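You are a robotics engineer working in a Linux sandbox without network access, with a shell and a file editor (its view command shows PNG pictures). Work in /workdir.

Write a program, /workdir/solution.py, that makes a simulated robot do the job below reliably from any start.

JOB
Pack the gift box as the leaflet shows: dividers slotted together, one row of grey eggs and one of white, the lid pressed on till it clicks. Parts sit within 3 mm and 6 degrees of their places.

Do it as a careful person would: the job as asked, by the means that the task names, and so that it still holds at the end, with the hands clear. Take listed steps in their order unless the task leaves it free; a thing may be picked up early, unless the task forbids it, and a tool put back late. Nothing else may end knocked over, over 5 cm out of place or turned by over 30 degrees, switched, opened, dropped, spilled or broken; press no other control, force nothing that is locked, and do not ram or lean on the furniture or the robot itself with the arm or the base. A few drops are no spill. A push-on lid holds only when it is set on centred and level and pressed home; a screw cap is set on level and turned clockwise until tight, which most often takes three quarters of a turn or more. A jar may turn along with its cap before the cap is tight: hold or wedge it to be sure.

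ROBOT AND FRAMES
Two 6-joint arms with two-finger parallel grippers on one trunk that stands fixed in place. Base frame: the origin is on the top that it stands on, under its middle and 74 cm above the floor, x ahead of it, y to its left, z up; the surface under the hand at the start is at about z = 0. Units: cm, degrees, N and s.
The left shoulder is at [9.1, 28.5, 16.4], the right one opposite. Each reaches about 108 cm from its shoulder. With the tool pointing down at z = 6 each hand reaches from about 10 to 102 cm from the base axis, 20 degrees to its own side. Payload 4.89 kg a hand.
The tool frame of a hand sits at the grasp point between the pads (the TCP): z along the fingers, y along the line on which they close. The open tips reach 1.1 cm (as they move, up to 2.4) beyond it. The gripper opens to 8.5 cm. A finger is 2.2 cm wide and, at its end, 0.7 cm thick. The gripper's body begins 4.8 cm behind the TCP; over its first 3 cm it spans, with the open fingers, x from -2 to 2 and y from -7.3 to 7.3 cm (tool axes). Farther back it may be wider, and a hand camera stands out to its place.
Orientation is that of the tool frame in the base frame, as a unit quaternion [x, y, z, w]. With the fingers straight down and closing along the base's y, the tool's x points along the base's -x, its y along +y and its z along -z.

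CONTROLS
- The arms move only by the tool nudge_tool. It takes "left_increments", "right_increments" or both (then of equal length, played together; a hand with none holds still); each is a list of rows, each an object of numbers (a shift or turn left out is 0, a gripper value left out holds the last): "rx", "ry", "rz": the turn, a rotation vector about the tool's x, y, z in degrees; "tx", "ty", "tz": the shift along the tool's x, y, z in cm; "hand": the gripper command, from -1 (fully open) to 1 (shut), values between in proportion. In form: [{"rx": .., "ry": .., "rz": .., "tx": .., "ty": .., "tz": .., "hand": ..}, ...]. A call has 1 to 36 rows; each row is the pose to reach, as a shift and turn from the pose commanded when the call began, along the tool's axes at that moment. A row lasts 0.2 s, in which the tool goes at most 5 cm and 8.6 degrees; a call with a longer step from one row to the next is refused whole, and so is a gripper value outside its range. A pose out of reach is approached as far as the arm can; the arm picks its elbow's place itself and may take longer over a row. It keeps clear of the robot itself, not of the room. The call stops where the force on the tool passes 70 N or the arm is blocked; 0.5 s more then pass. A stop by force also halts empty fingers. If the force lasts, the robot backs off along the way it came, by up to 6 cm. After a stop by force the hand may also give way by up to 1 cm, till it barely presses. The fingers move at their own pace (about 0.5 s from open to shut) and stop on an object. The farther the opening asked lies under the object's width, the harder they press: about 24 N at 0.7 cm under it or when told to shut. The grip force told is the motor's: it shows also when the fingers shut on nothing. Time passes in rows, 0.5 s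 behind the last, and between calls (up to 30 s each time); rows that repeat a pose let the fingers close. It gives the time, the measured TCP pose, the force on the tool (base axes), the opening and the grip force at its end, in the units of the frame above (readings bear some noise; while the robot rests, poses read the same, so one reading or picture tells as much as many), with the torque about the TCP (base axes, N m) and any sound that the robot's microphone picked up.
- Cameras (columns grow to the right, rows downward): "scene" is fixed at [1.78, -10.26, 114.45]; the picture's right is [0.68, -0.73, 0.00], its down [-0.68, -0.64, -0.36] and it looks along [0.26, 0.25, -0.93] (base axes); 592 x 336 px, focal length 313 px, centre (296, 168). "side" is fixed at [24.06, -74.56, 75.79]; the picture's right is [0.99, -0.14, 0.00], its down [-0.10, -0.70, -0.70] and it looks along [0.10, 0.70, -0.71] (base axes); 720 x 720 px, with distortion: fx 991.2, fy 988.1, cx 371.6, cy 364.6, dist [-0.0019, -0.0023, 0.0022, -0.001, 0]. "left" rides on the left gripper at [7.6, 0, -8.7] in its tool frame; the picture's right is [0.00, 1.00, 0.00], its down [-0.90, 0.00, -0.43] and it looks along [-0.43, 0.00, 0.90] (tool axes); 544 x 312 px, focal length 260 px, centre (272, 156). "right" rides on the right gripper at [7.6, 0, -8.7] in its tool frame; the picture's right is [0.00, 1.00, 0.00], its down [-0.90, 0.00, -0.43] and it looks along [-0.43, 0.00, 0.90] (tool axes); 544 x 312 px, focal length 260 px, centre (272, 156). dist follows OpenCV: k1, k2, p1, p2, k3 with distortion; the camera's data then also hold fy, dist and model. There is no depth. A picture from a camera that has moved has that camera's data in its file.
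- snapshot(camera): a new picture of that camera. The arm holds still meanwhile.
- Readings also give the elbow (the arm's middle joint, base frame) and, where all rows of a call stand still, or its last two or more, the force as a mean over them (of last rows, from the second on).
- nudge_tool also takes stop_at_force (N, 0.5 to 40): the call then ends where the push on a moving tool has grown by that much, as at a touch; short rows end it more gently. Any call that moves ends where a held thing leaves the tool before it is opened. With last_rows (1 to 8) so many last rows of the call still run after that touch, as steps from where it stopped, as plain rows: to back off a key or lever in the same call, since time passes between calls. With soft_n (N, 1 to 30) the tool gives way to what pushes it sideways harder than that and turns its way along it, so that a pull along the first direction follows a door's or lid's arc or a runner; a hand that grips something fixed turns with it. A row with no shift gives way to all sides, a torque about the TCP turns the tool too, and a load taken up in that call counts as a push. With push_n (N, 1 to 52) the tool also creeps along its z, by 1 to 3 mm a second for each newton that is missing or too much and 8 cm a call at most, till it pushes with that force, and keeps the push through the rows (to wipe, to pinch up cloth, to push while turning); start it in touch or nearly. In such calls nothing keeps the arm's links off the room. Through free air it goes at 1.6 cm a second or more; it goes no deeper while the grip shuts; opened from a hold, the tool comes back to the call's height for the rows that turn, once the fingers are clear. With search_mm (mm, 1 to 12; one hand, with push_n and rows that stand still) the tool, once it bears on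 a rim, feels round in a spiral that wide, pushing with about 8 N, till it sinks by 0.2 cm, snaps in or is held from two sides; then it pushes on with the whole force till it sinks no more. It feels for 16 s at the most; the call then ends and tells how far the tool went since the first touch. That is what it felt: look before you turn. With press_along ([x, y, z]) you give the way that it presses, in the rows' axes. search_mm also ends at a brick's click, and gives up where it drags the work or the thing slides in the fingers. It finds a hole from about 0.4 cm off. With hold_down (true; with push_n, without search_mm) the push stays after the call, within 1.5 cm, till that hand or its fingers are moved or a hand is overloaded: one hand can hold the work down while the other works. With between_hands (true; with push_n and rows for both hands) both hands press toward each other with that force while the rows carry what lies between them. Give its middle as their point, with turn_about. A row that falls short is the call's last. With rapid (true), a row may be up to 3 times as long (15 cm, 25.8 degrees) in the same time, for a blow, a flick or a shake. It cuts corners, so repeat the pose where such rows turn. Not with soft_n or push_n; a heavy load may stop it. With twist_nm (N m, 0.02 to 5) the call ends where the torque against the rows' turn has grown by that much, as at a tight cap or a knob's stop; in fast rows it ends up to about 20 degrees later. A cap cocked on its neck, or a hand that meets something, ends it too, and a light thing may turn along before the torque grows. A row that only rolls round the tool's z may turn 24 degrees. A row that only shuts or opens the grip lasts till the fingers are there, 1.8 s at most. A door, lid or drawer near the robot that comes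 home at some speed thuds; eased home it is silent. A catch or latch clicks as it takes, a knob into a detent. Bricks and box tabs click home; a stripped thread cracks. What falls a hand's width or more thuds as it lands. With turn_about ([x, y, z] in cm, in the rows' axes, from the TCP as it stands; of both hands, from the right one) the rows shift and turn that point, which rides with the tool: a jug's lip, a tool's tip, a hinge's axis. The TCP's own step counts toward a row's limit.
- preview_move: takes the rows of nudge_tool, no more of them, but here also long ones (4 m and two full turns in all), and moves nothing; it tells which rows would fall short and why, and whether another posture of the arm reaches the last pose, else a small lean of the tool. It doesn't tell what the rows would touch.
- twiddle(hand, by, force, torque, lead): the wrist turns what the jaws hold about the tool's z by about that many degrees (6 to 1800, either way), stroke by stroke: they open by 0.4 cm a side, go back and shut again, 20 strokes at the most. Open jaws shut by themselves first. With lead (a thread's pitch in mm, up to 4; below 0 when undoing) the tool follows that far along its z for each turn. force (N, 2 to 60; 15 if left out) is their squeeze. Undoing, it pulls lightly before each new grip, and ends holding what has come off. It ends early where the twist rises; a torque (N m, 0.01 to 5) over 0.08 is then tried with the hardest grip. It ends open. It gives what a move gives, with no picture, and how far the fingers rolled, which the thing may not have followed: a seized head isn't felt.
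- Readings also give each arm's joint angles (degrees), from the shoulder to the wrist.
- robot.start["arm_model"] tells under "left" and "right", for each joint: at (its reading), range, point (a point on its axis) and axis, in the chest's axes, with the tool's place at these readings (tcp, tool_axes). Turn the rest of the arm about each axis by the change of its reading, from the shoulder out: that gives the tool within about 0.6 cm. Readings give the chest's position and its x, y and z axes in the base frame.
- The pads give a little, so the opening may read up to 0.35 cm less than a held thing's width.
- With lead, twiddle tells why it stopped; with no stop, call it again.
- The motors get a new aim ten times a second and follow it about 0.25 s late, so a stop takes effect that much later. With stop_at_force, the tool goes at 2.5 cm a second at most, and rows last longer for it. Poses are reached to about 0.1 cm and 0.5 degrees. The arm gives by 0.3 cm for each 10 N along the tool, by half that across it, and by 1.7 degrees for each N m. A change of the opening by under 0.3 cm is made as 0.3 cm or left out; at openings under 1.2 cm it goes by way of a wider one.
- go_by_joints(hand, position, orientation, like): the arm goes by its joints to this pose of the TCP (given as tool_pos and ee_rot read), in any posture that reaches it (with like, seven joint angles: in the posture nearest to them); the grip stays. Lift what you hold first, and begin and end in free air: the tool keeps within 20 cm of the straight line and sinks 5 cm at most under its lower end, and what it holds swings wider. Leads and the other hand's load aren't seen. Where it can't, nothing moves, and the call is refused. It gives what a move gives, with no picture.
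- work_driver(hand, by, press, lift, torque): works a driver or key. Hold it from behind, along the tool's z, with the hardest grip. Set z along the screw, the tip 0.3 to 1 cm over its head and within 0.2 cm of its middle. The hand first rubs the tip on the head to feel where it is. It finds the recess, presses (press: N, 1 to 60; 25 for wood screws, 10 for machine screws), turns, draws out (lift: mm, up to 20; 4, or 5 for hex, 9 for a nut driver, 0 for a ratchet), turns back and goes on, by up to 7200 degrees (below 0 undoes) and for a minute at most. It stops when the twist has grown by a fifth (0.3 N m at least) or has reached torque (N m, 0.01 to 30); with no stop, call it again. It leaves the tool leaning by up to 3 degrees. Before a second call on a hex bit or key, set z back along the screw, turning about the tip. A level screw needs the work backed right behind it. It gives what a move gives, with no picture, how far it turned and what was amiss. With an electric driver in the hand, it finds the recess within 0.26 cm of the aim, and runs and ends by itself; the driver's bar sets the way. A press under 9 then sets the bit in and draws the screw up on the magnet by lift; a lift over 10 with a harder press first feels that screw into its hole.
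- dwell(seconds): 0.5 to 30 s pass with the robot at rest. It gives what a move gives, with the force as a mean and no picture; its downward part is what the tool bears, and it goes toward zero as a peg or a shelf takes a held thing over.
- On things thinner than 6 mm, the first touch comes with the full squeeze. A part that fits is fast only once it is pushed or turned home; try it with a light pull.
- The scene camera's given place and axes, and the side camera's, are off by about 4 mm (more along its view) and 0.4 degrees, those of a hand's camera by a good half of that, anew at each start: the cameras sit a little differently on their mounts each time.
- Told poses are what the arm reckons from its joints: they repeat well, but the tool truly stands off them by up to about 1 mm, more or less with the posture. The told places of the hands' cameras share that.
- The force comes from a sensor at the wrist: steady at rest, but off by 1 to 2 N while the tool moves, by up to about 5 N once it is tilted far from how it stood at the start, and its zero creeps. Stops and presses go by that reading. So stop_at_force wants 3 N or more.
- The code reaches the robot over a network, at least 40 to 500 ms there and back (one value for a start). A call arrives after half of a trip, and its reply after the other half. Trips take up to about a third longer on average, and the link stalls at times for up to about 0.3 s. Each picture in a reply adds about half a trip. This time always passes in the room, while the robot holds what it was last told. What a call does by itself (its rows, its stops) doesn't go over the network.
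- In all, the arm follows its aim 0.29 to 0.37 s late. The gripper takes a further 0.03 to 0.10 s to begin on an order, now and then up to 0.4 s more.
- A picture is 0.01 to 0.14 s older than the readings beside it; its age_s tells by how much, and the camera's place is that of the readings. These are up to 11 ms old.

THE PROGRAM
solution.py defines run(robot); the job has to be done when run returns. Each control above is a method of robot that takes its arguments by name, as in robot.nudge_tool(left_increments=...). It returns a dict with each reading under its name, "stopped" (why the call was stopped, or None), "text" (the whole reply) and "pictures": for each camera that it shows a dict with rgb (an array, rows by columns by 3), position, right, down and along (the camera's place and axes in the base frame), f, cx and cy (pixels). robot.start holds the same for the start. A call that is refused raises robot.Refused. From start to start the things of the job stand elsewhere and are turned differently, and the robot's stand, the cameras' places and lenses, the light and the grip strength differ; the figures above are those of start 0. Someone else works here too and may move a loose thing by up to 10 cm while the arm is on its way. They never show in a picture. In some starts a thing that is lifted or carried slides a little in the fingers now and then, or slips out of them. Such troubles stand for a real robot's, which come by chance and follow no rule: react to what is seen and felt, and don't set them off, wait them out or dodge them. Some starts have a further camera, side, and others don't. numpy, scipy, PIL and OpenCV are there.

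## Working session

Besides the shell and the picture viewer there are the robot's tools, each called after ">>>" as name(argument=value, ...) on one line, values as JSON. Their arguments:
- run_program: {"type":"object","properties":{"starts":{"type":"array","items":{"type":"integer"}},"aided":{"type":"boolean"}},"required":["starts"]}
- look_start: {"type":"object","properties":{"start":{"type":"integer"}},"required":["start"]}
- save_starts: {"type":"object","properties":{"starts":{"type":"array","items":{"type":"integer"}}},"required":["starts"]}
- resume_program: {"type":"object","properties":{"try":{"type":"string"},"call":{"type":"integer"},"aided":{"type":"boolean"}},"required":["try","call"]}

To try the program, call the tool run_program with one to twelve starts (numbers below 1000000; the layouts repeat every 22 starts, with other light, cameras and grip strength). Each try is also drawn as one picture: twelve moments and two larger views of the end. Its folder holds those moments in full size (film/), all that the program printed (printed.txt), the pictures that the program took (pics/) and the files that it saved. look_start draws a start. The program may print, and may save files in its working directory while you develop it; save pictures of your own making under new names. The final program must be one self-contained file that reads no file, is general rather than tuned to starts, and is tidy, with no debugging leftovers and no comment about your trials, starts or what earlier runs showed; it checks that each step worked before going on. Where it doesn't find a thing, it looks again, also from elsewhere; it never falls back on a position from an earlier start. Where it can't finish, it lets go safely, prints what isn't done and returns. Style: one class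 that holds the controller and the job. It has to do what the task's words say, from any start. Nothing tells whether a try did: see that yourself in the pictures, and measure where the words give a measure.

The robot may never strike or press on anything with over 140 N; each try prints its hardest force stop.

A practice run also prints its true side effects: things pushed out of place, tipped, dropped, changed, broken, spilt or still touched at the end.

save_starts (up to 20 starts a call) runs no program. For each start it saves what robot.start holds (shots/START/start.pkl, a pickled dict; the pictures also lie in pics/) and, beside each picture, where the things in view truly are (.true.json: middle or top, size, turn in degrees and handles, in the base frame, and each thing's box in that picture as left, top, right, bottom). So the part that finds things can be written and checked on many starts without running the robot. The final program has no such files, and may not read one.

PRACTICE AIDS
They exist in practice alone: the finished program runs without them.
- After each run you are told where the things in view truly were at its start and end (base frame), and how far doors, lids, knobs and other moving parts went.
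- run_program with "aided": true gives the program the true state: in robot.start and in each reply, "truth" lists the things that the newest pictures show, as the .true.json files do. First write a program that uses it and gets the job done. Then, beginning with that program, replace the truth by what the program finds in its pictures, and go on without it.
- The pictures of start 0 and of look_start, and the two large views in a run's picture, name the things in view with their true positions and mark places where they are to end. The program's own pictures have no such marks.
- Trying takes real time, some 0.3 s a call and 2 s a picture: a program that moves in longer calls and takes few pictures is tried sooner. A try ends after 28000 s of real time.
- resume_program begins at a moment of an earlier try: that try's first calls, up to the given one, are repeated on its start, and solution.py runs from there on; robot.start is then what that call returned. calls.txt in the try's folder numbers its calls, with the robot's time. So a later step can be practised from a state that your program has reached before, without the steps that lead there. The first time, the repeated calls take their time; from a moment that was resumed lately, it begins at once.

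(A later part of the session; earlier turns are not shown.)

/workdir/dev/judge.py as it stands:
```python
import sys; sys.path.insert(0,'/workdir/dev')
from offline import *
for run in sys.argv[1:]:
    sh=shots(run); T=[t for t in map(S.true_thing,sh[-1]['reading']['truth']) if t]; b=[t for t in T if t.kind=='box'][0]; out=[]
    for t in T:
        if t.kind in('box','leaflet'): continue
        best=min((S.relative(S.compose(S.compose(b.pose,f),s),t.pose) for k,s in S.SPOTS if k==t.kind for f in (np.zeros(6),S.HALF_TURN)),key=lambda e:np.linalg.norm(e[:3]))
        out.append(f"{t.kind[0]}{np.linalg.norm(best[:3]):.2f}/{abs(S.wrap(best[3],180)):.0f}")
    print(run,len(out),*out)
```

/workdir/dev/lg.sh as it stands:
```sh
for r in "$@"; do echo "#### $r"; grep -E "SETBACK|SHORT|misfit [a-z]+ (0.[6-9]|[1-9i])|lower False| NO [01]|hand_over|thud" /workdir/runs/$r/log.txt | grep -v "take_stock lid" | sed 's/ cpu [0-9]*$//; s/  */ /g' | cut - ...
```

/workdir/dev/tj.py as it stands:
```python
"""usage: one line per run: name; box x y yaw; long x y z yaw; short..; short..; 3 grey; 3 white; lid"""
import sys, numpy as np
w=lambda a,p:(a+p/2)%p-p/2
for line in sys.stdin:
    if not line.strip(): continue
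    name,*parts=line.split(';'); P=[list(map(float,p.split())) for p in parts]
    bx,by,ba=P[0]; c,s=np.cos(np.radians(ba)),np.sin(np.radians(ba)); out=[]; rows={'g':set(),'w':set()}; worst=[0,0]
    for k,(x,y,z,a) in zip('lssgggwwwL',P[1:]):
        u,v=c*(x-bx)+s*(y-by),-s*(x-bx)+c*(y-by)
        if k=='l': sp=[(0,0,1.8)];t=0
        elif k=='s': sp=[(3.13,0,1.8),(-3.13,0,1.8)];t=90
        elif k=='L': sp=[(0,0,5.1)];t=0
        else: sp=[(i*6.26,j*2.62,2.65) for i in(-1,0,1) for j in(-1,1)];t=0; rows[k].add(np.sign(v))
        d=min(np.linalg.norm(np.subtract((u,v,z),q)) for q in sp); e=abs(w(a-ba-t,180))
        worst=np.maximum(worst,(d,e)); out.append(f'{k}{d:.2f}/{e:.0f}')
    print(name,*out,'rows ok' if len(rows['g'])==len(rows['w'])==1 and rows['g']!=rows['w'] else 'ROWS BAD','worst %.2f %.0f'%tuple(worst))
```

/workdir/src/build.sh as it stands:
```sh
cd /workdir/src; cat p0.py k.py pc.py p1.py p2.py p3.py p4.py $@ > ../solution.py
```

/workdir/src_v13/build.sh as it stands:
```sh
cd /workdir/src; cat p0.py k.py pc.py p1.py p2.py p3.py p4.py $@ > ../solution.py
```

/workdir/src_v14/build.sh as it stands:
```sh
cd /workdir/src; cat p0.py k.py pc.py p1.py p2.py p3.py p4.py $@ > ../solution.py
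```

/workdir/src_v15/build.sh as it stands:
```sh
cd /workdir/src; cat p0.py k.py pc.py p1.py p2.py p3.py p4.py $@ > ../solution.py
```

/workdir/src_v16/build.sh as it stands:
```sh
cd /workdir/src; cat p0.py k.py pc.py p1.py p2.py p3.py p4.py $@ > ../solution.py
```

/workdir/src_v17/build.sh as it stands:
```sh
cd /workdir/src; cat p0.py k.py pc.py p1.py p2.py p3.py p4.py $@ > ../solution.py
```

>>> run_program(starts=[66,111,26,48], aided=true)

```text
start 66: the program ran to its end; ended at 1682 s after 660 calls; force stops 0; side effects: none; picture: runs/031_start66/film.png
truly, at the start (base frame, cm): gift box middle [30.4, 0.1, 1.7], turned 103.0 degrees; long divider middle [48.9, -25.0, 2.4], turned -87.0 degrees; short divider middle [40.5, -25.4, 2.4], turned -87.0 degrees; short divider middle [44.7, -25.2, 2.4], turned -87.0 degrees; grey duck egg middle [34.9, 40.1, 2.3], turned -92.0 degrees; grey duck egg middle [45.5, 26.6, 2.3], turned 21.0 degrees; grey duck egg middle [7.9, 26.6, 2.3], turned 161.0 degrees; white duck egg middle [21.4, 45.3, 2.3], turned -128.0 degrees; white duck egg middle [16.9, 16.0, 2.3], turned 25.0 degrees; white duck egg middle [44.7, 5.4, 2.3], turned 56.0 degrees; clear lid middle [15.2, -26.8, 3.1], turned 163.0 degrees; leaflet middle [64.1, 0.0, 13.3], turned -90.0 degrees; divider stand middle [44.7, -25.2, 1.0], turned -87.0 degrees; egg flat middle [32.2, 27.0, 0.6], turned -90.0 degrees
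truly, at the end (base frame, cm): gift box middle [30.6, 0.3, 1.7], turned 103.0 degrees; long divider middle [30.7, 0.4, 1.8], turned -77.0 degrees; short divider middle [29.9, 3.4, 1.8], turned -170.0 degrees; short divider middle [31.4, -2.7, 1.8], turned -167.0 degrees; grey duck egg middle [31.7, 7.1, 2.7], turned -78.0 degrees; grey duck egg middle [34.6, -5.1, 2.7], turned 101.0 degrees; grey duck egg middle [33.2, 1.0, 2.7], turned 103.0 degrees; white duck egg middle [28.0, -0.2, 2.7], turned -77.0 degrees; white duck egg middle [29.4, -6.4, 2.7], turned 103.0 degrees; white duck egg middle [26.6, 5.8, 2.7], turned 103.0 degrees; clear lid middle [30.6, 0.3, 5.1], turned 103.0 degrees; egg flat middle [32.2, 27.0, 0.6], turned -90.0 degrees; divider stand middle [44.6, -25.2, 1.0], turned -87.0 degrees; leaflet middle [64.1, 0.0, 13.3], turned -90.0 degrees

start 111: the program ran to its end; ended at 1423 s after 512 calls; force stops 0; side effects: none; picture: runs/031_start111/film.png
truly, at the start (base frame, cm): gift box middle [28.3, -1.4, 1.7], turned 2.0 degrees; long divider middle [44.3, -29.5, 2.4], turned -90.0 degrees; short divider middle [35.9, -29.5, 2.4], turned -90.0 degrees; short divider middle [40.1, -29.5, 2.4], turned -90.0 degrees; grey duck egg middle [39.9, 25.4, 2.3], turned 89.0 degrees; grey duck egg middle [27.0, 39.6, 2.3], turned 31.0 degrees; grey duck egg middle [10.6, -7.8, 2.3], turned -10.0 degrees; white duck egg middle [43.3, 21.6, 2.3], turned -57.0 degrees; white duck egg middle [44.0, 34.5, 2.3], turned 26.0 degrees; white duck egg middle [36.0, -14.1, 2.3], turned -46.0 degrees; clear lid middle [16.4, -24.7, 3.1], turned -29.0 degrees; leaflet middle [58.6, -2.7, 13.3], turned -89.0 degrees; divider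 stand middle [40.1, -29.5, 1.0], turned -90.0 degrees; egg flat middle [27.2, 22.0, 0.6], turned -90.0 degrees
truly, at the end (base frame, cm): gift box middle [28.4, -1.5, 1.7], turned 2.0 degrees; long divider middle [28.3, -1.5, 1.8], turned -178.0 degrees; short divider middle [31.5, -1.4, 1.8], turned -88.0 degrees; short divider middle [25.2, -1.7, 1.8], turned -87.0 degrees; grey duck egg middle [34.7, 1.4, 2.7], turned 1.0 degrees; grey duck egg middle [22.1, 0.9, 2.7], turned 2.0 degrees; grey duck egg middle [28.3, 1.2, 2.7], turned 1.0 degrees; white duck egg middle [34.8, -3.9, 2.7], turned 2.0 degrees; white duck egg middle [28.4, -4.1, 2.7], turned 4.0 degrees; white duck egg middle [22.2, -4.4, 2.7], turned 4.0 degrees; clear lid middle [28.4, -1.5, 5.1], turned 2.0 degrees; divider stand middle [40.0, -29.5, 1.0], turned -90.0 degrees; leaflet middle [58.6, -2.7, 13.3], turned -89.0 degrees; egg flat middle [27.2, 22.0, 0.6], turned -90.0 degrees
Setback: the short divider slipped out of the right hand.

start 26: the program ran to its end; ended at 1260 s after 523 calls; force stops 0; side effects: none; picture: runs/031_start26/film.png
truly, at the start (base frame, cm): gift box middle [32.9, -3.8, 1.7], turned -88.0 degrees; long divider middle [48.7, -21.2, 2.4], turned -75.0 degrees; short divider middle [40.6, -23.5, 2.4], turned -75.0 degrees; short divider middle [44.7, -22.4, 2.4], turned -75.0 degrees; grey duck egg middle [19.4, 0.9, 2.3], turned 96.0 degrees; grey duck egg middle [45.6, 11.1, 2.3], turned -59.0 degrees; grey duck egg middle [32.7, 46.7, 2.3], turned -81.0 degrees; white duck egg middle [9.9, 17.6, 2.3], turned -168.0 degrees; white duck egg middle [11.1, 6.9, 2.3], turned -62.0 degrees; white duck egg middle [46.2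, -0.2, 2.3], turned -105.0 degrees; clear lid middle [10.0, -16.5, 3.1], turned 28.0 degrees; leaflet middle [63.2, 0.8, 13.3], turned -90.0 degrees; divider stand middle [44.7, -22.4, 1.0], turned -75.0 degrees; egg flat middle [32.2, 27.0, 0.6], turned -90.0 degrees
truly, at the end (base frame, cm): gift box middle [32.7, -3.9, 1.7], turned -88.0 degrees; long divider middle [32.7, -3.9, 1.8], turned -88.0 degrees; short divider middle [32.6, -0.7, 1.8], turned 3.0 degrees; short divider middle [32.9, -7.0, 1.8], turned 3.0 degrees; grey duck egg middle [29.8, 2.3, 2.7], turned 91.0 degrees; grey duck egg middle [30.3, -10.3, 2.7], turned -88.0 degrees; grey duck egg middle [30.1, -3.9, 2.7], turned -88.0 degrees; white duck egg middle [35.0, 2.5, 2.7], turned -88.0 degrees; white duck egg middle [35.2, -3.7, 2.7], turned 94.0 degrees; white duck egg middle [35.6, -10.0, 2.7], turned -87.0 degrees; clear lid middle [32.7, -3.9, 5.1], turned 92.0 degrees; leaflet middle [63.2, 0.8, 13.3], turned -90.0 degrees; divider stand middle [44.6, -22.4, 1.0], turned -75.0 degrees; egg flat middle [32.2, 27.0, 0.6], turned -90.0 degrees; purple lollipop middle [39.4, 85.9, 5.1], turned -90.0 degrees

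start 48: the program ran to its end; ended at 1368 s after 558 calls; force stops 0; side effects: none; picture: runs/031_start48/film.png
truly, at the start (base frame, cm): gift box middle [32.9, -3.8, 1.7], turned -88.0 degrees; long divider middle [48.7, -21.2, 2.4], turned -75.0 degrees; short divider middle [40.6, -23.5, 2.4], turned -75.0 degrees; short divider middle [44.7, -22.4, 2.4], turned -75.0 degrees; grey duck egg middle [19.4, 0.9, 2.3], turned 96.0 degrees; grey duck egg middle [45.6, 11.1, 2.3], turned -59.0 degrees; grey duck egg middle [32.7, 46.7, 2.3], turned -81.0 degrees; white duck egg middle [9.9, 17.6, 2.3], turned -168.0 degrees; white duck egg middle [11.1, 6.9, 2.3], turned -62.0 degrees; white duck egg middle [46.2, -0.2, 2.3], turned -105.0 degrees; clear lid middle [10.0, -16.5, 3.1], turned 28.0 degrees; leaflet middle [63.2, 0.8, 13.3], turned -90.0 degrees; egg flat middle [32.2, 27.0, 0.6], turned -90.0 degrees; divider stand middle [44.7, -22.4, 1.0], turned -75.0 degrees
truly, at the end (base frame, cm): gift box middle [32.9, -3.8, 1.7], turned -88.0 degrees; long divider middle [32.9, -3.8, 1.8], turned -88.0 degrees; short divider middle [33.1, -7.0, 1.8], turned 2.0 degrees; short divider middle [32.8, -0.7, 1.8], turned 2.0 degrees; grey duck egg middle [29.9, 2.4, 2.7], turned 91.0 degrees; grey duck egg middle [30.4, -10.2, 2.7], turned -87.0 degrees; grey duck egg middle [30.3, -4.0, 2.7], turned -89.0 degrees; white duck egg middle [35.3, 2.4, 2.7], turned -88.0 degrees; white duck egg middle [35.5, -3.6, 2.7], turned 94.0 degrees; white duck egg middle [35.8, -9.9, 2.7], turned -86.0 degrees; clear lid middle [32.9, -3.8, 5.1], turned 92.0 degrees; leaflet middle [63.2, 0.8, 13.3], turned -90.0 degrees; divider stand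 middle [44.7, -22.4, 1.0], turned -74.0 degrees; egg flat middle [32.2, 27.0, 0.6], turned -90.0 degrees; purple lollipop middle [39.4, 85.9, 5.1], turned -90.0 degrees; orange lollipop middle [34.6, 85.9, 5.1], turned -90.0 degrees
```

```bash
cd /workdir; grep -h "hook_in" runs/031_*/log.txt; sh dev/lg.sh 031_start66 031_start111 031_start26 031_start48; OMP_NUM_THREADS=1 python3 dev/judge.py 031_start66 031_start111 031_start26 031_start48; cat > /tmp/a.txt <<'E'
66; 30.6 0.3 103; 30.7 0.4 1.8 -77; 29.9 3.4 1.8 -170; 31.4 -2.7 1.8 -167; 31.7 7.1 2.7 -78; 34.6 -5.1 2.7 101; 33.2 1.0 2.7 103; 28.0 -0.2 2.7 -77; 29.4 -6.4 2.7 103; 26.6 5.8 2.7 103; 30.6 0.3 5.1 103
111; 28.4 -1.5 2; 28.3 -1.5 1.8 -178; 31.5 -1.4 1.8 -88; 25.2 -1.7 1.8 -87; 34.7 1.4 2.7 1; 22.1 0.9 2.7 2; 28.3 1.2 2.7 1; 34.8 -3.9 2.7 2; 28.4 -4.1 2.7 4; 22.2 -4.4 2.7 4; 28.4 -1.5 5.1 2
26; 32.7 -3.9 -88; 32.7 -3.9 1.8 -88; 32.6 -0.7 1.8 3; 32.9 -7.0 1.8 3; 29.8 2.3 2.7 91; 30.3 -10.3 2.7 -88; 30.1 -3.9 2.7 -88; 35.0 2.5 2.7 -88; 35.2 -3.7 2.7 94; 35.6 -10.0 2.7 -87; 32.7 -3.9 5.1 92
48; 32.9 -3.8 -88; 32.9 -3.8 1.8 -88; 33.1 -7.0 1.8 2; 32.8 -0.7 1.8 2; 29.9 2.4 2.7 91; 30.4 -10.2 2.7 -87; 30.3 -4.0 2.7 -89; 35.3 2.4 2.7 -88; 35.5 -3.6 2.7 94; 35.8 -9.9 2.7 -86; 32.9 -3.8 5.1 92
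E
python3 dev/tj.py < /tmp/a.txt
```

```text
 200.0 c66 p23 hook_in True force [0.20 -0.20 -0.20] cpu 0
 168.2 c64 p23 hook_in True force [-0.40 0.20 0.10] cpu 0
 157.3 c64 p23 hook_in True force [0.30 -0.80 0.70] cpu 0
 180.5 c68 p23 hook_in True force [-0.70 0.40 0.40] cpu 0
#### 031_start66
 970.6 c382 p119 misfit white 1.42 [-0.43 -0.03 0.06 175.48 0.00 0.00] true [-0.29 0.02 0.05 -4.00]
1028.6 c407 p126 misfit white 0.65 [0.02 0.01 0.06 -176.10 0.00 0.00] true [0.12 0.03 0.05 5.00]
1060.9 c419 p130 misfit grey 0.74 [0.16 0.16 0.11 -0.60 0.00 0.00] true [0.22 0.11 0.05 -1.00]
1186.8 c469 p145 misfit grey 0.63 [0.03 0.06 0.08 0.72 0.00 0.00] true [0.00 0.05 0.05 0.00]
1346.9 c532 p164 misfit white 0.65 [0.01 0.02 0.06 3.88 0.00 0.00] true [0.12 0.03 0.05 5.00]
#### 031_start111
 283.6 c94 p30 SETBACK in ['fill', 'lift'] the short divider slipped out of the right hand
#### 031_start26
 262.6 c104 p36 align/measure box n1 NO 0.00 [32.8 -3.9 0.0 92.4 0.0 0.0] err [0.02 -0.05 0.00 0.40] tilt 0
 264.9 c107 p38 align/measure box n1 NO 0.00 [32.8 -3.9 0.0 92.5 0.0 0.0] err [-0.02 -0.04 0.00 0.45] tilt 0
 271.9 c110 p38 lower False off [-0.01 0.03 0.52 -0.16 0.56 -0.36]
 606.8 c253 p83 misfit grey 1.00 [-0.01 -0.02 0.09 -174.03 0.00 0.00] true [0.08 -0.05 0.05 5.00]
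#### 031_start48
 586.2 c238 p77 misfit grey 1.02 [-0.06 0.01 -0.02 -173.89 0.00 0.00] true [-0.06 0.17 0.05 6.00]
 745.9 c302 p95 misfit grey 0.82 [-0.07 0.00 0.10 175.06 0.00 0.00] true [-0.21 0.09 0.05 -4.00]
1048.0 c431 p135 misfit white 1.56 [0.15 0.03 0.05 9.35 0.00 0.00] true [0.17 0.11 0.05 9.00]
031_start66 10 l0.14/0 s0.05/3 s0.11/0 g0.13/1 g0.13/2 g0.13/0 w0.11/0 w0.08/0 w0.06/0 l0.00/0
031_start111 10 l0.10/0 s0.03/0 s0.12/1 g0.16/1 g0.07/0 g0.10/1 w0.07/0 w0.11/2 w0.09/2 l0.00/0
031_start26 10 l0.00/0 s0.07/1 s0.10/1 g0.09/1 g0.07/0 g0.11/0 w0.12/0 w0.17/2 w0.10/1 l0.00/0
031_start48 10 l0.00/0 s0.12/0 s0.03/0 g0.17/1 g0.12/1 g0.12/1 w0.16/0 w0.12/2 w0.10/2 l0.00/0
66 l0.14/0 s0.05/3 s0.11/0 g0.13/1 g0.13/2 g0.13/0 w0.11/0 w0.08/0 w0.06/0 L0.00/0 rows ok worst 0.14 3
111 l0.10/0 s0.03/0 s0.12/1 g0.16/1 g0.07/0 g0.10/1 w0.07/0 w0.11/2 w0.09/2 L0.00/0 rows ok worst 0.16 2
26 l0.00/0 s0.07/1 s0.10/1 g0.09/1 g0.07/0 g0.11/0 w0.12/0 w0.17/2 w0.10/1 L0.00/0 rows ok worst 0.17 2
48 l0.00/0 s0.12/0 s0.03/0 g0.17/1 g0.12/1 g0.12/1 w0.16/0 w0.12/2 w0.10/2 L0.00/0 rows ok worst 0.17 2
```

```bash
cd /workdir; sh src/build.sh; awk 'length>120' solution.py; python3 -c "import solution"; python3 -m pyflakes solution.py 2>/dev/null; wc -l solution.py; grep -nE "^class |open\(|truth|pickle|debug|TODO" solution.py; cp solution.py dev/final_v17.py; md5sum solution.py
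```

```text
1357 solution.py
216:class Packer:
9051c0f3063badedf1d7ded746311b25  solution.py
```

>>> run_program(starts=[200,201,202,203,204,205,206,207])

```text
start 200: the program ran to its end; ended at 1320 s after 532 calls; force stops 0; side effects: none; picture: runs/032_start200/film.png
truly, at the start (base frame, cm): gift box middle [39.0, -0.1, 1.7], turned 87.0 degrees; long divider middle [50.4, -20.6, 2.4], turned -101.0 degrees; short divider middle [42.1, -19.0, 2.4], turned -101.0 degrees; short divider middle [46.2, -19.8, 2.4], turned -101.0 degrees; grey duck egg middle [28.0, 28.0, 2.7], turned 28.0 degrees; grey duck egg middle [50.1, 33.3, 2.3], turned -168.0 degrees; grey duck egg middle [48.8, 21.1, 2.3], turned 85.0 degrees; white duck egg middle [25.9, 2.3, 2.3], turned -21.0 degrees; white duck egg middle [34.3, 44.3, 2.3], turned 149.0 degrees; white duck egg middle [18.8, 10.7, 2.3], turned -26.0 degrees; clear lid middle [20.9, -23.4, 3.1], turned 30.0 degrees; leaflet middle [64.4, 5.3, 13.3], turned -90.0 degrees; divider stand middle [46.2, -19.8, 1.0], turned -101.0 degrees; egg flat middle [32.2, 27.0, 0.6], turned -90.0 degrees
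truly, at the end (base frame, cm): gift box middle [39.1, -0.3, 1.7], turned 87.0 degrees; long divider middle [39.1, -0.4, 1.8], turned -93.0 degrees; short divider middle [39.0, -3.5, 1.8], turned 177.0 degrees; short divider middle [39.3, 2.8, 1.8], turned 175.0 degrees; grey duck egg middle [41.4, -6.7, 2.7], turned 86.0 degrees; grey duck egg middle [42.1, 5.7, 2.7], turned -93.0 degrees; grey duck egg middle [41.8, -0.5, 2.7], turned 88.0 degrees; white duck egg middle [36.1, -6.5, 2.7], turned -90.0 degrees; white duck egg middle [36.5, -0.2, 2.7], turned 87.0 degrees; white duck egg middle [36.8, 6.0, 2.7], turned -91.0 degrees; clear lid middle [39.1, -0.3, 5.1], turned 87.0 degrees; divider stand middle [46.2, -19.8, 1.0], turned -101.0 degrees; egg flat middle [32.2, 27.0, 0.6], turned -90.0 degrees; leaflet middle [64.4, 5.3, 13.3], turned -90.0 degrees
Setback: the lid slipped out of the left hand.

start 201: the program ran to its end; ended at 1276 s after 532 calls; force stops 0; side effects: none; picture: runs/032_start201/film.png
truly, at the start (base frame, cm): gift box middle [33.4, -4.1, 1.7], turned 178.0 degrees; long divider middle [49.0, -31.8, 2.4], turned -88.0 degrees; short divider middle [40.6, -32.1, 2.4], turned -88.0 degrees; short divider middle [44.8, -32.0, 2.4], turned -88.0 degrees; grey duck egg middle [11.9, 23.1, 2.3], turned 127.0 degrees; grey duck egg middle [43.3, 35.4, 2.3], turned 123.0 degrees; grey duck egg middle [18.7, 3.2, 2.3], turned 86.0 degrees; white duck egg middle [47.5, 6.7, 2.3], turned -17.0 degrees; white duck egg middle [10.9, 8.5, 2.3], turned -77.0 degrees; white duck egg middle [33.5, -25.0, 2.3], turned -6.0 degrees; clear lid middle [25.4, -40.1, 3.1], turned -40.0 degrees; leaflet middle [63.7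, -7.1, 13.3], turned -93.0 degrees; divider stand middle [44.8, -32.0, 1.0], turned -88.0 degrees; egg flat middle [32.2, 17.0, 0.6], turned -90.0 degrees
truly, at the end (base frame, cm): gift box middle [34.2, -4.3, 1.7], turned 178.0 degrees; long divider middle [34.3, -4.3, 1.8], turned -2.0 degrees; short divider middle [37.4, -4.4, 1.8], turned -92.0 degrees; short divider middle [31.2, -4.1, 1.8], turned -92.0 degrees; grey duck egg middle [34.1, -7.0, 2.7], turned 177.0 degrees; grey duck egg middle [27.9, -6.7, 2.7], turned 178.0 degrees; grey duck egg middle [40.5, -7.2, 2.7], turned -2.0 degrees; white duck egg middle [40.6, -1.8, 2.7], turned 1.0 degrees; white duck egg middle [34.3, -1.6, 2.7], turned 0.0 degrees; white duck egg middle [28.1, -1.4, 2.7], turned -2.0 degrees; clear lid middle [34.2, -4.3, 5.1], turned -2.0 degrees; divider stand middle [45.0, -32.0, 1.0], turned -88.0 degrees; leaflet middle [63.7, -7.1, 13.3], turned -93.0 degrees; egg flat middle [32.2, 17.0, 0.6], turned -90.0 degrees

start 202: the program ran to its end; ended at 1270 s after 539 calls; force stops 0; side effects: none; picture: runs/032_start202/film.png
truly, at the start (base frame, cm): gift box middle [32.9, -3.8, 1.7], turned -88.0 degrees; long divider middle [48.7, -21.2, 2.4], turned -75.0 degrees; short divider middle [40.6, -23.5, 2.4], turned -75.0 degrees; short divider middle [44.7, -22.4, 2.4], turned -75.0 degrees; grey duck egg middle [19.4, 0.9, 2.3], turned 96.0 degrees; grey duck egg middle [45.6, 11.1, 2.3], turned -59.0 degrees; grey duck egg middle [32.7, 46.7, 2.3], turned -81.0 degrees; white duck egg middle [9.9, 17.6, 2.3], turned -168.0 degrees; white duck egg middle [11.1, 6.9, 2.3], turned -62.0 degrees; white duck egg middle [46.2, -0.2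, 2.3], turned -105.0 degrees; clear lid middle [10.0, -16.5, 3.1], turned 28.0 degrees; leaflet middle [63.2, 0.8, 13.3], turned -90.0 degrees; divider stand middle [44.7, -22.4, 1.0], turned -75.0 degrees; egg flat middle [32.2, 27.0, 0.6], turned -90.0 degrees
truly, at the end (base frame, cm): gift box middle [33.3, -2.7, 1.7], turned -86.0 degrees; long divider middle [33.3, -2.7, 1.8], turned -86.0 degrees; short divider middle [33.5, -5.8, 1.8], turned 4.0 degrees; short divider middle [33.1, 0.4, 1.8], turned 4.0 degrees; grey duck egg middle [31.0, -9.1, 2.7], turned 93.0 degrees; grey duck egg middle [30.2, 3.4, 2.7], turned -86.0 degrees; grey duck egg middle [30.6, -2.8, 2.7], turned -86.0 degrees; white duck egg middle [35.5, 3.8, 2.7], turned -87.0 degrees; white duck egg middle [35.8, -2.4, 2.7], turned 95.0 degrees; white duck egg middle [36.2, -8.8, 2.7], turned -87.0 degrees; clear lid middle [33.3, -2.7, 5.1], turned 94.0 degrees; leaflet middle [63.2, 0.8, 13.3], turned -90.0 degrees; divider stand middle [44.7, -22.4, 1.0], turned -75.0 degrees; egg flat middle [32.2, 27.0, 0.6], turned -90.0 degrees; purple lollipop middle [39.4, 85.9, 5.1], turned -90.0 degrees; orange lollipop middle [34.6, 85.9, 5.1], turned -90.0 degrees
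Setback: the long divider slipped out of the right hand.

start 203: the program ran to its end; ended at 1242 s after 504 calls; force stops 0; side effects: none; picture: runs/032_start203/film.png
truly, at the start (base frame, cm): gift box middle [25.5, -12.8, 1.7], turned -156.0 degrees; long divider middle [44.7, -35.2, 2.4], turned -79.0 degrees; short divider middle [36.5, -36.7, 2.4], turned -79.0 degrees; short divider middle [40.6, -35.9, 2.4], turned -79.0 degrees; grey duck egg middle [14.7, 15.9, 2.3], turned -61.0 degrees; grey duck egg middle [28.5, 9.5, 2.7], turned -90.0 degrees; grey duck egg middle [40.0, 34.7, 2.3], turned 100.0 degrees; white duck egg middle [48.8, 16.3, 2.3], turned -112.0 degrees; white duck egg middle [18.3, 29.9, 2.3], turned 49.0 degrees; white duck egg middle [43.8, -9.6, 2.3], turned -20.0 degrees; clear lid middle [23.5, -38.7, 3.1], turned -89.0 degrees; divider stand middle [40.6, -35.9, 1.0], turned -79.0 degrees; leaflet middle [62.5, -10.6, 13.3], turned -87.0 degrees; egg flat middle [32.2, 17.0, 0.6], turned -90.0 degrees
truly, at the end (base frame, cm): gift box middle [25.7, -12.9, 1.7], turned -156.0 degrees; long divider middle [25.7, -12.9, 1.8], turned -156.0 degrees; short divider middle [28.6, -11.6, 1.8], turned -67.0 degrees; short divider middle [22.9, -14.2, 1.8], turned -66.0 degrees; grey duck egg middle [18.9, -13.0, 2.7], turned 22.0 degrees; grey duck egg middle [24.6, -10.4, 2.7], turned -157.0 degrees; grey duck egg middle [30.3, -7.9, 2.7], turned -156.0 degrees; white duck egg middle [21.0, -17.8, 2.7], turned -156.0 degrees; white duck egg middle [26.8, -15.4, 2.7], turned 22.0 degrees; white duck egg middle [32.5, -12.8, 2.7], turned 26.0 degrees; clear lid middle [25.7, -12.9, 5.1], turned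 -156.0 degrees; divider stand middle [40.5, -36.0, 1.0], turned -79.0 degrees; leaflet middle [62.5, -10.6, 13.3], turned -87.0 degrees; egg flat middle [32.2, 17.0, 0.6], turned -90.0 degrees

start 204: the program ran to its end; ended at 1260 s after 503 calls; force stops 0; side effects: none; picture: runs/032_start204/film.png
truly, at the start (base frame, cm): gift box middle [23.2, -3.3, 1.7], turned -1.0 degrees; long divider middle [49.6, -18.3, 2.4], turned -79.0 degrees; short divider middle [41.3, -19.9, 2.4], turned -79.0 degrees; short divider middle [45.5, -19.1, 2.4], turned -79.0 degrees; grey duck egg middle [21.1, 12.4, 2.3], turned -76.0 degrees; grey duck egg middle [19.5, 20.4, 2.3], turned 154.0 degrees; grey duck egg middle [36.4, 28.9, 2.7], turned -101.0 degrees; white duck egg middle [47.6, 23.1, 2.3], turned 55.0 degrees; white duck egg middle [47.5, 36.7, 2.3], turned -167.0 degrees; white duck egg middle [40.5, 0.7, 2.3], turned -159.0 degrees; clear lid middle [22.0, -25.2, 3.1], turned -115.0 degrees; leaflet middle [64.1, 0.0, 13.3], turned -90.0 degrees; divider stand middle [45.5, -19.1, 1.0], turned -79.0 degrees; egg flat middle [33.3, 22.5, 0.6], turned -90.0 degrees
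truly, at the end (base frame, cm): gift box middle [23.0, -3.3, 1.7], turned -1.0 degrees; long divider middle [23.0, -3.4, 1.8], turned -1.0 degrees; short divider middle [19.8, -3.3, 1.8], turned -92.0 degrees; short divider middle [26.1, -3.4, 1.8], turned -91.0 degrees; grey duck egg middle [29.2, -0.7, 2.7], turned -2.0 degrees; grey duck egg middle [17.0, -0.6, 2.7], turned -3.0 degrees; grey duck egg middle [23.1, -0.6, 2.7], turned 179.0 degrees; white duck egg middle [16.7, -5.9, 2.7], turned -3.0 degrees; white duck egg middle [22.9, -6.0, 2.7], turned 177.0 degrees; white duck egg middle [29.2, -6.1, 2.7], turned 179.0 degrees; clear lid middle [23.0, -3.3, 5.1], turned 179.0 degrees; divider stand middle [45.5, -19.1, 1.0], turned -79.0 degrees; egg flat middle [33.3, 22.4, 0.6], turned -90.0 degrees; purple lollipop middle [39.4, 85.9, 5.1], turned -90.0 degrees; orange lollipop middle [34.6, 85.9, 5.1], turned -90.0 degrees; red lollipop middle [30.0, 86.1, 5.1], turned -90.0 degrees

start 205: the program ran to its end; ended at 1270 s after 528 calls; force stops 0; side effects: none; picture: runs/032_start205/film.png
truly, at the start (base frame, cm): gift box middle [24.4, -1.5, 1.7], turned 0.0 degrees; long divider middle [40.2, -23.1, 2.4], turned -77.0 degrees; short divider middle [32.0, -24.9, 2.4], turned -77.0 degrees; short divider middle [36.1, -24.0, 2.4], turned -77.0 degrees; grey duck egg middle [5.0, 9.4, 2.3], turned 174.0 degrees; grey duck egg middle [5.2, 17.8, 2.3], turned -167.0 degrees; grey duck egg middle [22.0, 10.4, 2.3], turned -169.0 degrees; white duck egg middle [-4.6, 20.3, 2.3], turned -81.0 degrees; white duck egg middle [40.2, 5.7, 2.3], turned -169.0 degrees; white duck egg middle [36.8, 19.8, 2.3], turned -60.0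 degrees; clear lid middle [7.3, -18.1, 3.1], turned 163.0 degrees; leaflet middle [54.5, 1.0, 13.3], turned -90.0 degrees; divider stand middle [36.1, -24.0, 1.0], turned -77.0 degrees
truly, at the end (base frame, cm): gift box middle [24.4, -1.7, 1.7], turned 0.0 degrees; long divider middle [24.4, -1.7, 1.8], turned 0.0 degrees; short divider middle [27.6, -1.7, 1.8], turned -91.0 degrees; short divider middle [21.3, -1.8, 1.8], turned -89.0 degrees; grey duck egg middle [24.3, 0.9, 2.7], turned -178.0 degrees; grey duck egg middle [30.6, 1.0, 2.7], turned 177.0 degrees; grey duck egg middle [18.2, 0.9, 2.7], turned 178.0 degrees; white duck egg middle [24.5, -4.4, 2.7], turned -2.0 degrees; white duck egg middle [30.7, -4.2, 2.7], turned 177.0 degrees; white duck egg middle [18.2, -4.4, 2.7], turned 0.0 degrees; clear lid middle [24.4, -1.7, 5.1], turned -180.0 degrees; divider stand middle [36.2, -24.0, 1.0], turned -77.0 degrees; leaflet middle [54.5, 1.0, 13.3], turned -90.0 degrees; egg flat middle [22.2, 27.0, 0.6], turned -90.0 degrees

start 206: the program ran to its end; ended at 1983 s after 716 calls; force stops 0; side effects: none; picture: runs/032_start206/film.png
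truly, at the start (base frame, cm): gift box middle [22.5, 4.4, 1.7], turned 114.0 degrees; long divider middle [48.4, -14.0, 2.4], turned -90.0 degrees; short divider middle [40.0, -14.0, 2.4], turned -90.0 degrees; short divider middle [44.2, -14.0, 2.4], turned -90.0 degrees; grey duck egg middle [36.6, 45.1, 2.7], turned 144.0 degrees; grey duck egg middle [36.5, 29.8, 2.7], turned -146.0 degrees; grey duck egg middle [47.2, 34.4, 2.3], turned 170.0 degrees; white duck egg middle [39.3, 18.1, 2.3], turned -26.0 degrees; white duck egg middle [9.4, 25.0, 2.3], turned -86.0 degrees; white duck egg middle [44.2, 2.7, 2.3], turned -49.0 degrees; clear lid middle [19.8, -20.3, 3.1], turned 81.0 degrees; leaflet middle [61.6, 7.2, 13.3], turned -90.0 degrees; divider stand middle [44.2, -14.0, 1.0], turned -90.0 degrees; egg flat middle [32.2, 37.0, 0.6], turned -90.0 degrees
truly, at the end (base frame, cm): gift box middle [22.7, 4.4, 1.7], turned 114.0 degrees; long divider middle [22.7, 4.4, 1.8], turned -66.0 degrees; short divider middle [24.0, 1.5, 1.8], turned -158.0 degrees; short divider middle [21.4, 7.3, 1.8], turned -156.0 degrees; grey duck egg middle [25.0, 5.4, 2.7], turned 113.0 degrees; grey duck egg middle [27.8, -0.2, 2.7], turned -66.0 degrees; grey duck egg middle [22.5, 11.1, 2.7], turned 116.0 degrees; white duck egg middle [17.7, 9.0, 2.7], turned -66.0 degrees; white duck egg middle [20.3, 3.3, 2.7], turned -68.0 degrees; white duck egg middle [22.9, -2.3, 2.7], turned -65.0 degrees; clear lid middle [22.7, 4.4, 5.1], turned 114.0 degrees; divider stand middle [44.2, -14.0, 1.0], turned -90.0 degrees; leaflet middle [61.6, 7.2, 13.3], turned -90.0 degrees; egg flat middle [32.3, 37.1, 0.6], turned -90.0 degrees; purple lollipop middle [39.3, 96.0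, 5.1], turned -90.0 degrees; orange lollipop middle [34.5, 96.0, 5.1], turned -90.0 degrees
Setback: the grey egg is no longer where it was seen.
Setback: the grey egg is no longer where it was seen.

start 207: the program ran to its end; ended at 1262 s after 529 calls; force stops 0; side effects: none; picture: runs/032_start207/film.png
truly, at the start (base frame, cm): gift box middle [40.0, 0.1, 1.7], turned -12.0 degrees; long divider middle [45.7, -21.8, 2.4], turned -83.0 degrees; short divider middle [37.4, -22.9, 2.4], turned -83.0 degrees; short divider middle [41.5, -22.3, 2.4], turned -83.0 degrees; grey duck egg middle [5.3, 16.1, 2.3], turned -96.0 degrees; grey duck egg middle [22.1, 5.9, 2.3], turned 101.0 degrees; grey duck egg middle [51.0, 30.4, 2.3], turned 63.0 degrees; white duck egg middle [35.8, 12.9, 2.3], turned -174.0 degrees; white duck egg middle [47.1, 42.1, 2.3], turned 104.0 degrees; white duck egg middle [45.8, 13.8, 2.3], turned 63.0 degrees; clear lid middle [18.8, -18.6, 3.1], turned -83.0 degrees; leaflet middle [63.4, 0.8, 13.3], turned -91.0 degrees; divider stand middle [41.5, -22.3, 1.0], turned -83.0 degrees; egg flat middle [32.2, 27.0, 0.6], turned -90.0 degrees
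truly, at the end (base frame, cm): gift box middle [40.2, 0.0, 1.7], turned -11.0 degrees; long divider middle [40.3, -0.1, 1.8], turned -11.0 degrees; short divider middle [37.2, 0.6, 1.8], turned -102.0 degrees; short divider middle [43.4, -0.7, 1.8], turned -101.0 degrees; grey duck egg middle [40.8, 2.6, 2.7], turned -12.0 degrees; grey duck egg middle [34.6, 3.9, 2.7], turned 168.0 degrees; grey duck egg middle [46.9, 1.4, 2.7], turned -11.0 degrees; white duck egg middle [33.6, -1.4, 2.7], turned 169.0 degrees; white duck egg middle [39.7, -2.6, 2.7], turned 169.0 degrees; white duck egg middle [45.8, -3.9, 2.7], turned -14.0 degrees; clear lid middle [40.2, 0.0, 5.1], turned -11.0 degrees; divider stand middle [41.5, -22.3, 1.0], turned -82.0 degrees; leaflet middle [63.4, 0.8, 13.3], turned -91.0 degrees; egg flat middle [32.2, 27.0, 0.6], turned -90.0 degrees
```

```bash
cd /workdir; cat > dev/fin/b.txt <<'E'
200; 39.1 -0.3 87; 39.1 -0.4 1.8 -93; 39.0 -3.5 1.8 177; 39.3 2.8 1.8 175; 41.4 -6.7 2.7 86; 42.1 5.7 2.7 -93; 41.8 -0.5 2.7 88; 36.1 -6.5 2.7 -90; 36.5 -0.2 2.7 87; 36.8 6.0 2.7 -91; 39.1 -0.3 5.1 87
201; 34.2 -4.3 178; 34.3 -4.3 1.8 -2; 37.4 -4.4 1.8 -92; 31.2 -4.1 1.8 -92; 34.1 -7.0 2.7 177; 27.9 -6.7 2.7 178; 40.5 -7.2 2.7 -2; 40.6 -1.8 2.7 1; 34.3 -1.6 2.7 0; 28.1 -1.4 2.7 -2; 34.2 -4.3 5.1 -2
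202; 33.3 -2.7 -86; 33.3 -2.7 1.8 -86; 33.5 -5.8 1.8 4; 33.1 0.4 1.8 4; 31.0 -9.1 2.7 93; 30.2 3.4 2.7 -86; 30.6 -2.8 2.7 -86; 35.5 3.8 2.7 -87; 35.8 -2.4 2.7 95; 36.2 -8.8 2.7 -87; 33.3 -2.7 5.1 94
203; 25.7 -12.9 -156; 25.7 -12.9 1.8 -156; 28.6 -11.6 1.8 -67; 22.9 -14.2 1.8 -66; 18.9 -13.0 2.7 22; 24.6 -10.4 2.7 -157; 30.3 -7.9 2.7 -156; 21.0 -17.8 2.7 -156; 26.8 -15.4 2.7 22; 32.5 -12.8 2.7 26; 25.7 -12.9 5.1 -156
204; 23.0 -3.3 -1; 23.0 -3.4 1.8 -1; 19.8 -3.3 1.8 -92; 26.1 -3.4 1.8 -91; 29.2 -0.7 2.7 -2; 17.0 -0.6 2.7 -3; 23.1 -0.6 2.7 179; 16.7 -5.9 2.7 -3; 22.9 -6.0 2.7 177; 29.2 -6.1 2.7 179; 23.0 -3.3 5.1 179
205; 24.4 -1.7 0; 24.4 -1.7 1.8 0; 27.6 -1.7 1.8 -91; 21.3 -1.8 1.8 -89; 24.3 0.9 2.7 -178; 30.6 1.0 2.7 177; 18.2 0.9 2.7 178; 24.5 -4.4 2.7 -2; 30.7 -4.2 2.7 177; 18.2 -4.4 2.7 0; 24.4 -1.7 5.1 -180
206; 22.7 4.4 114; 22.7 4.4 1.8 -66; 24.0 1.5 1.8 -158; 21.4 7.3 1.8 -156; 25.0 5.4 2.7 113; 27.8 -0.2 2.7 -66; 22.5 11.1 2.7 116; 17.7 9.0 2.7 -66; 20.3 3.3 2.7 -68; 22.9 -2.3 2.7 -65; 22.7 4.4 5.1 114
207; 40.2 0.0 -11; 40.3 -0.1 1.8 -11; 37.2 0.6 1.8 -102; 43.4 -0.7 1.8 -101; 40.8 2.6 2.7 -12; 34.6 3.9 2.7 168; 46.9 1.4 2.7 -11; 33.6 -1.4 2.7 169; 39.7 -2.6 2.7 169; 45.8 -3.9 2.7 -14; 40.2 0.0 5.1 -11
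E
python3 dev/tj.py < dev/fin/b.txt; ls runs/032_start206; cat runs/032_start206/printed.txt; grep -ci "click\|snap" runs/032_start20*/calls.txt; head -5 runs/032_start206/calls.txt
```

```text
200 l0.10/0 s0.10/0 s0.04/2 g0.05/1 g0.14/0 g0.12/1 w0.11/3 w0.06/0 w0.10/2 L0.00/0 rows ok worst 0.14 3
201 l0.10/0 s0.07/0 s0.16/0 g0.10/1 g0.07/0 g0.16/0 w0.12/3 w0.10/2 w0.10/0 L0.00/0 rows ok worst 0.16 3
202 l0.00/0 s0.03/0 s0.03/0 g0.14/1 g0.08/0 g0.13/0 w0.09/1 w0.17/1 w0.16/1 L0.00/0 rows ok worst 0.17 1
203 l0.00/0 s0.05/1 s0.07/0 g0.07/2 g0.12/1 g0.09/0 w0.08/0 w0.12/2 w0.07/2 L0.00/0 rows ok worst 0.12 2
204 l0.10/0 s0.09/1 s0.05/0 g0.15/1 g0.22/2 g0.11/0 w0.10/2 w0.11/2 w0.09/0 L0.00/0 rows ok worst 0.22 2
205 l0.00/0 s0.07/1 s0.10/1 g0.11/2 g0.11/3 g0.08/2 w0.14/2 w0.14/3 w0.11/0 L0.00/0 rows ok worst 0.14 3
206 l0.00/0 s0.05/2 s0.05/0 g0.12/1 g0.18/0 g0.11/2 w0.09/0 w0.06/2 w0.11/1 L0.00/0 rows ok worst 0.18 2
207 l0.14/0 s0.07/1 s0.16/0 g0.12/1 g0.15/1 g0.08/0 w0.07/0 w0.06/0 w0.15/3 L0.00/0 rows ok worst 0.16 3
calls.txt
film
film.png
pics
printed.txt
solution.py
Setback: the grey egg is no longer where it was seen.
Setback: the grey egg is no longer where it was seen.
runs/032_start200/calls.txt:167
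runs/032_start201/calls.txt:170
runs/032_start202/calls.txt:173
runs/032_start203/calls.txt:159
runs/032_start204/calls.txt:161
runs/032_start205/calls.txt:166
runs/032_start206/calls.txt:226
runs/032_start207/calls.txt:166
1 1.7 s nudge_tool
2 3.5 s nudge_tool
3 5.8 s nudge_tool
4 6.1 s snapshot
5 9.0 s nudge_tool
```

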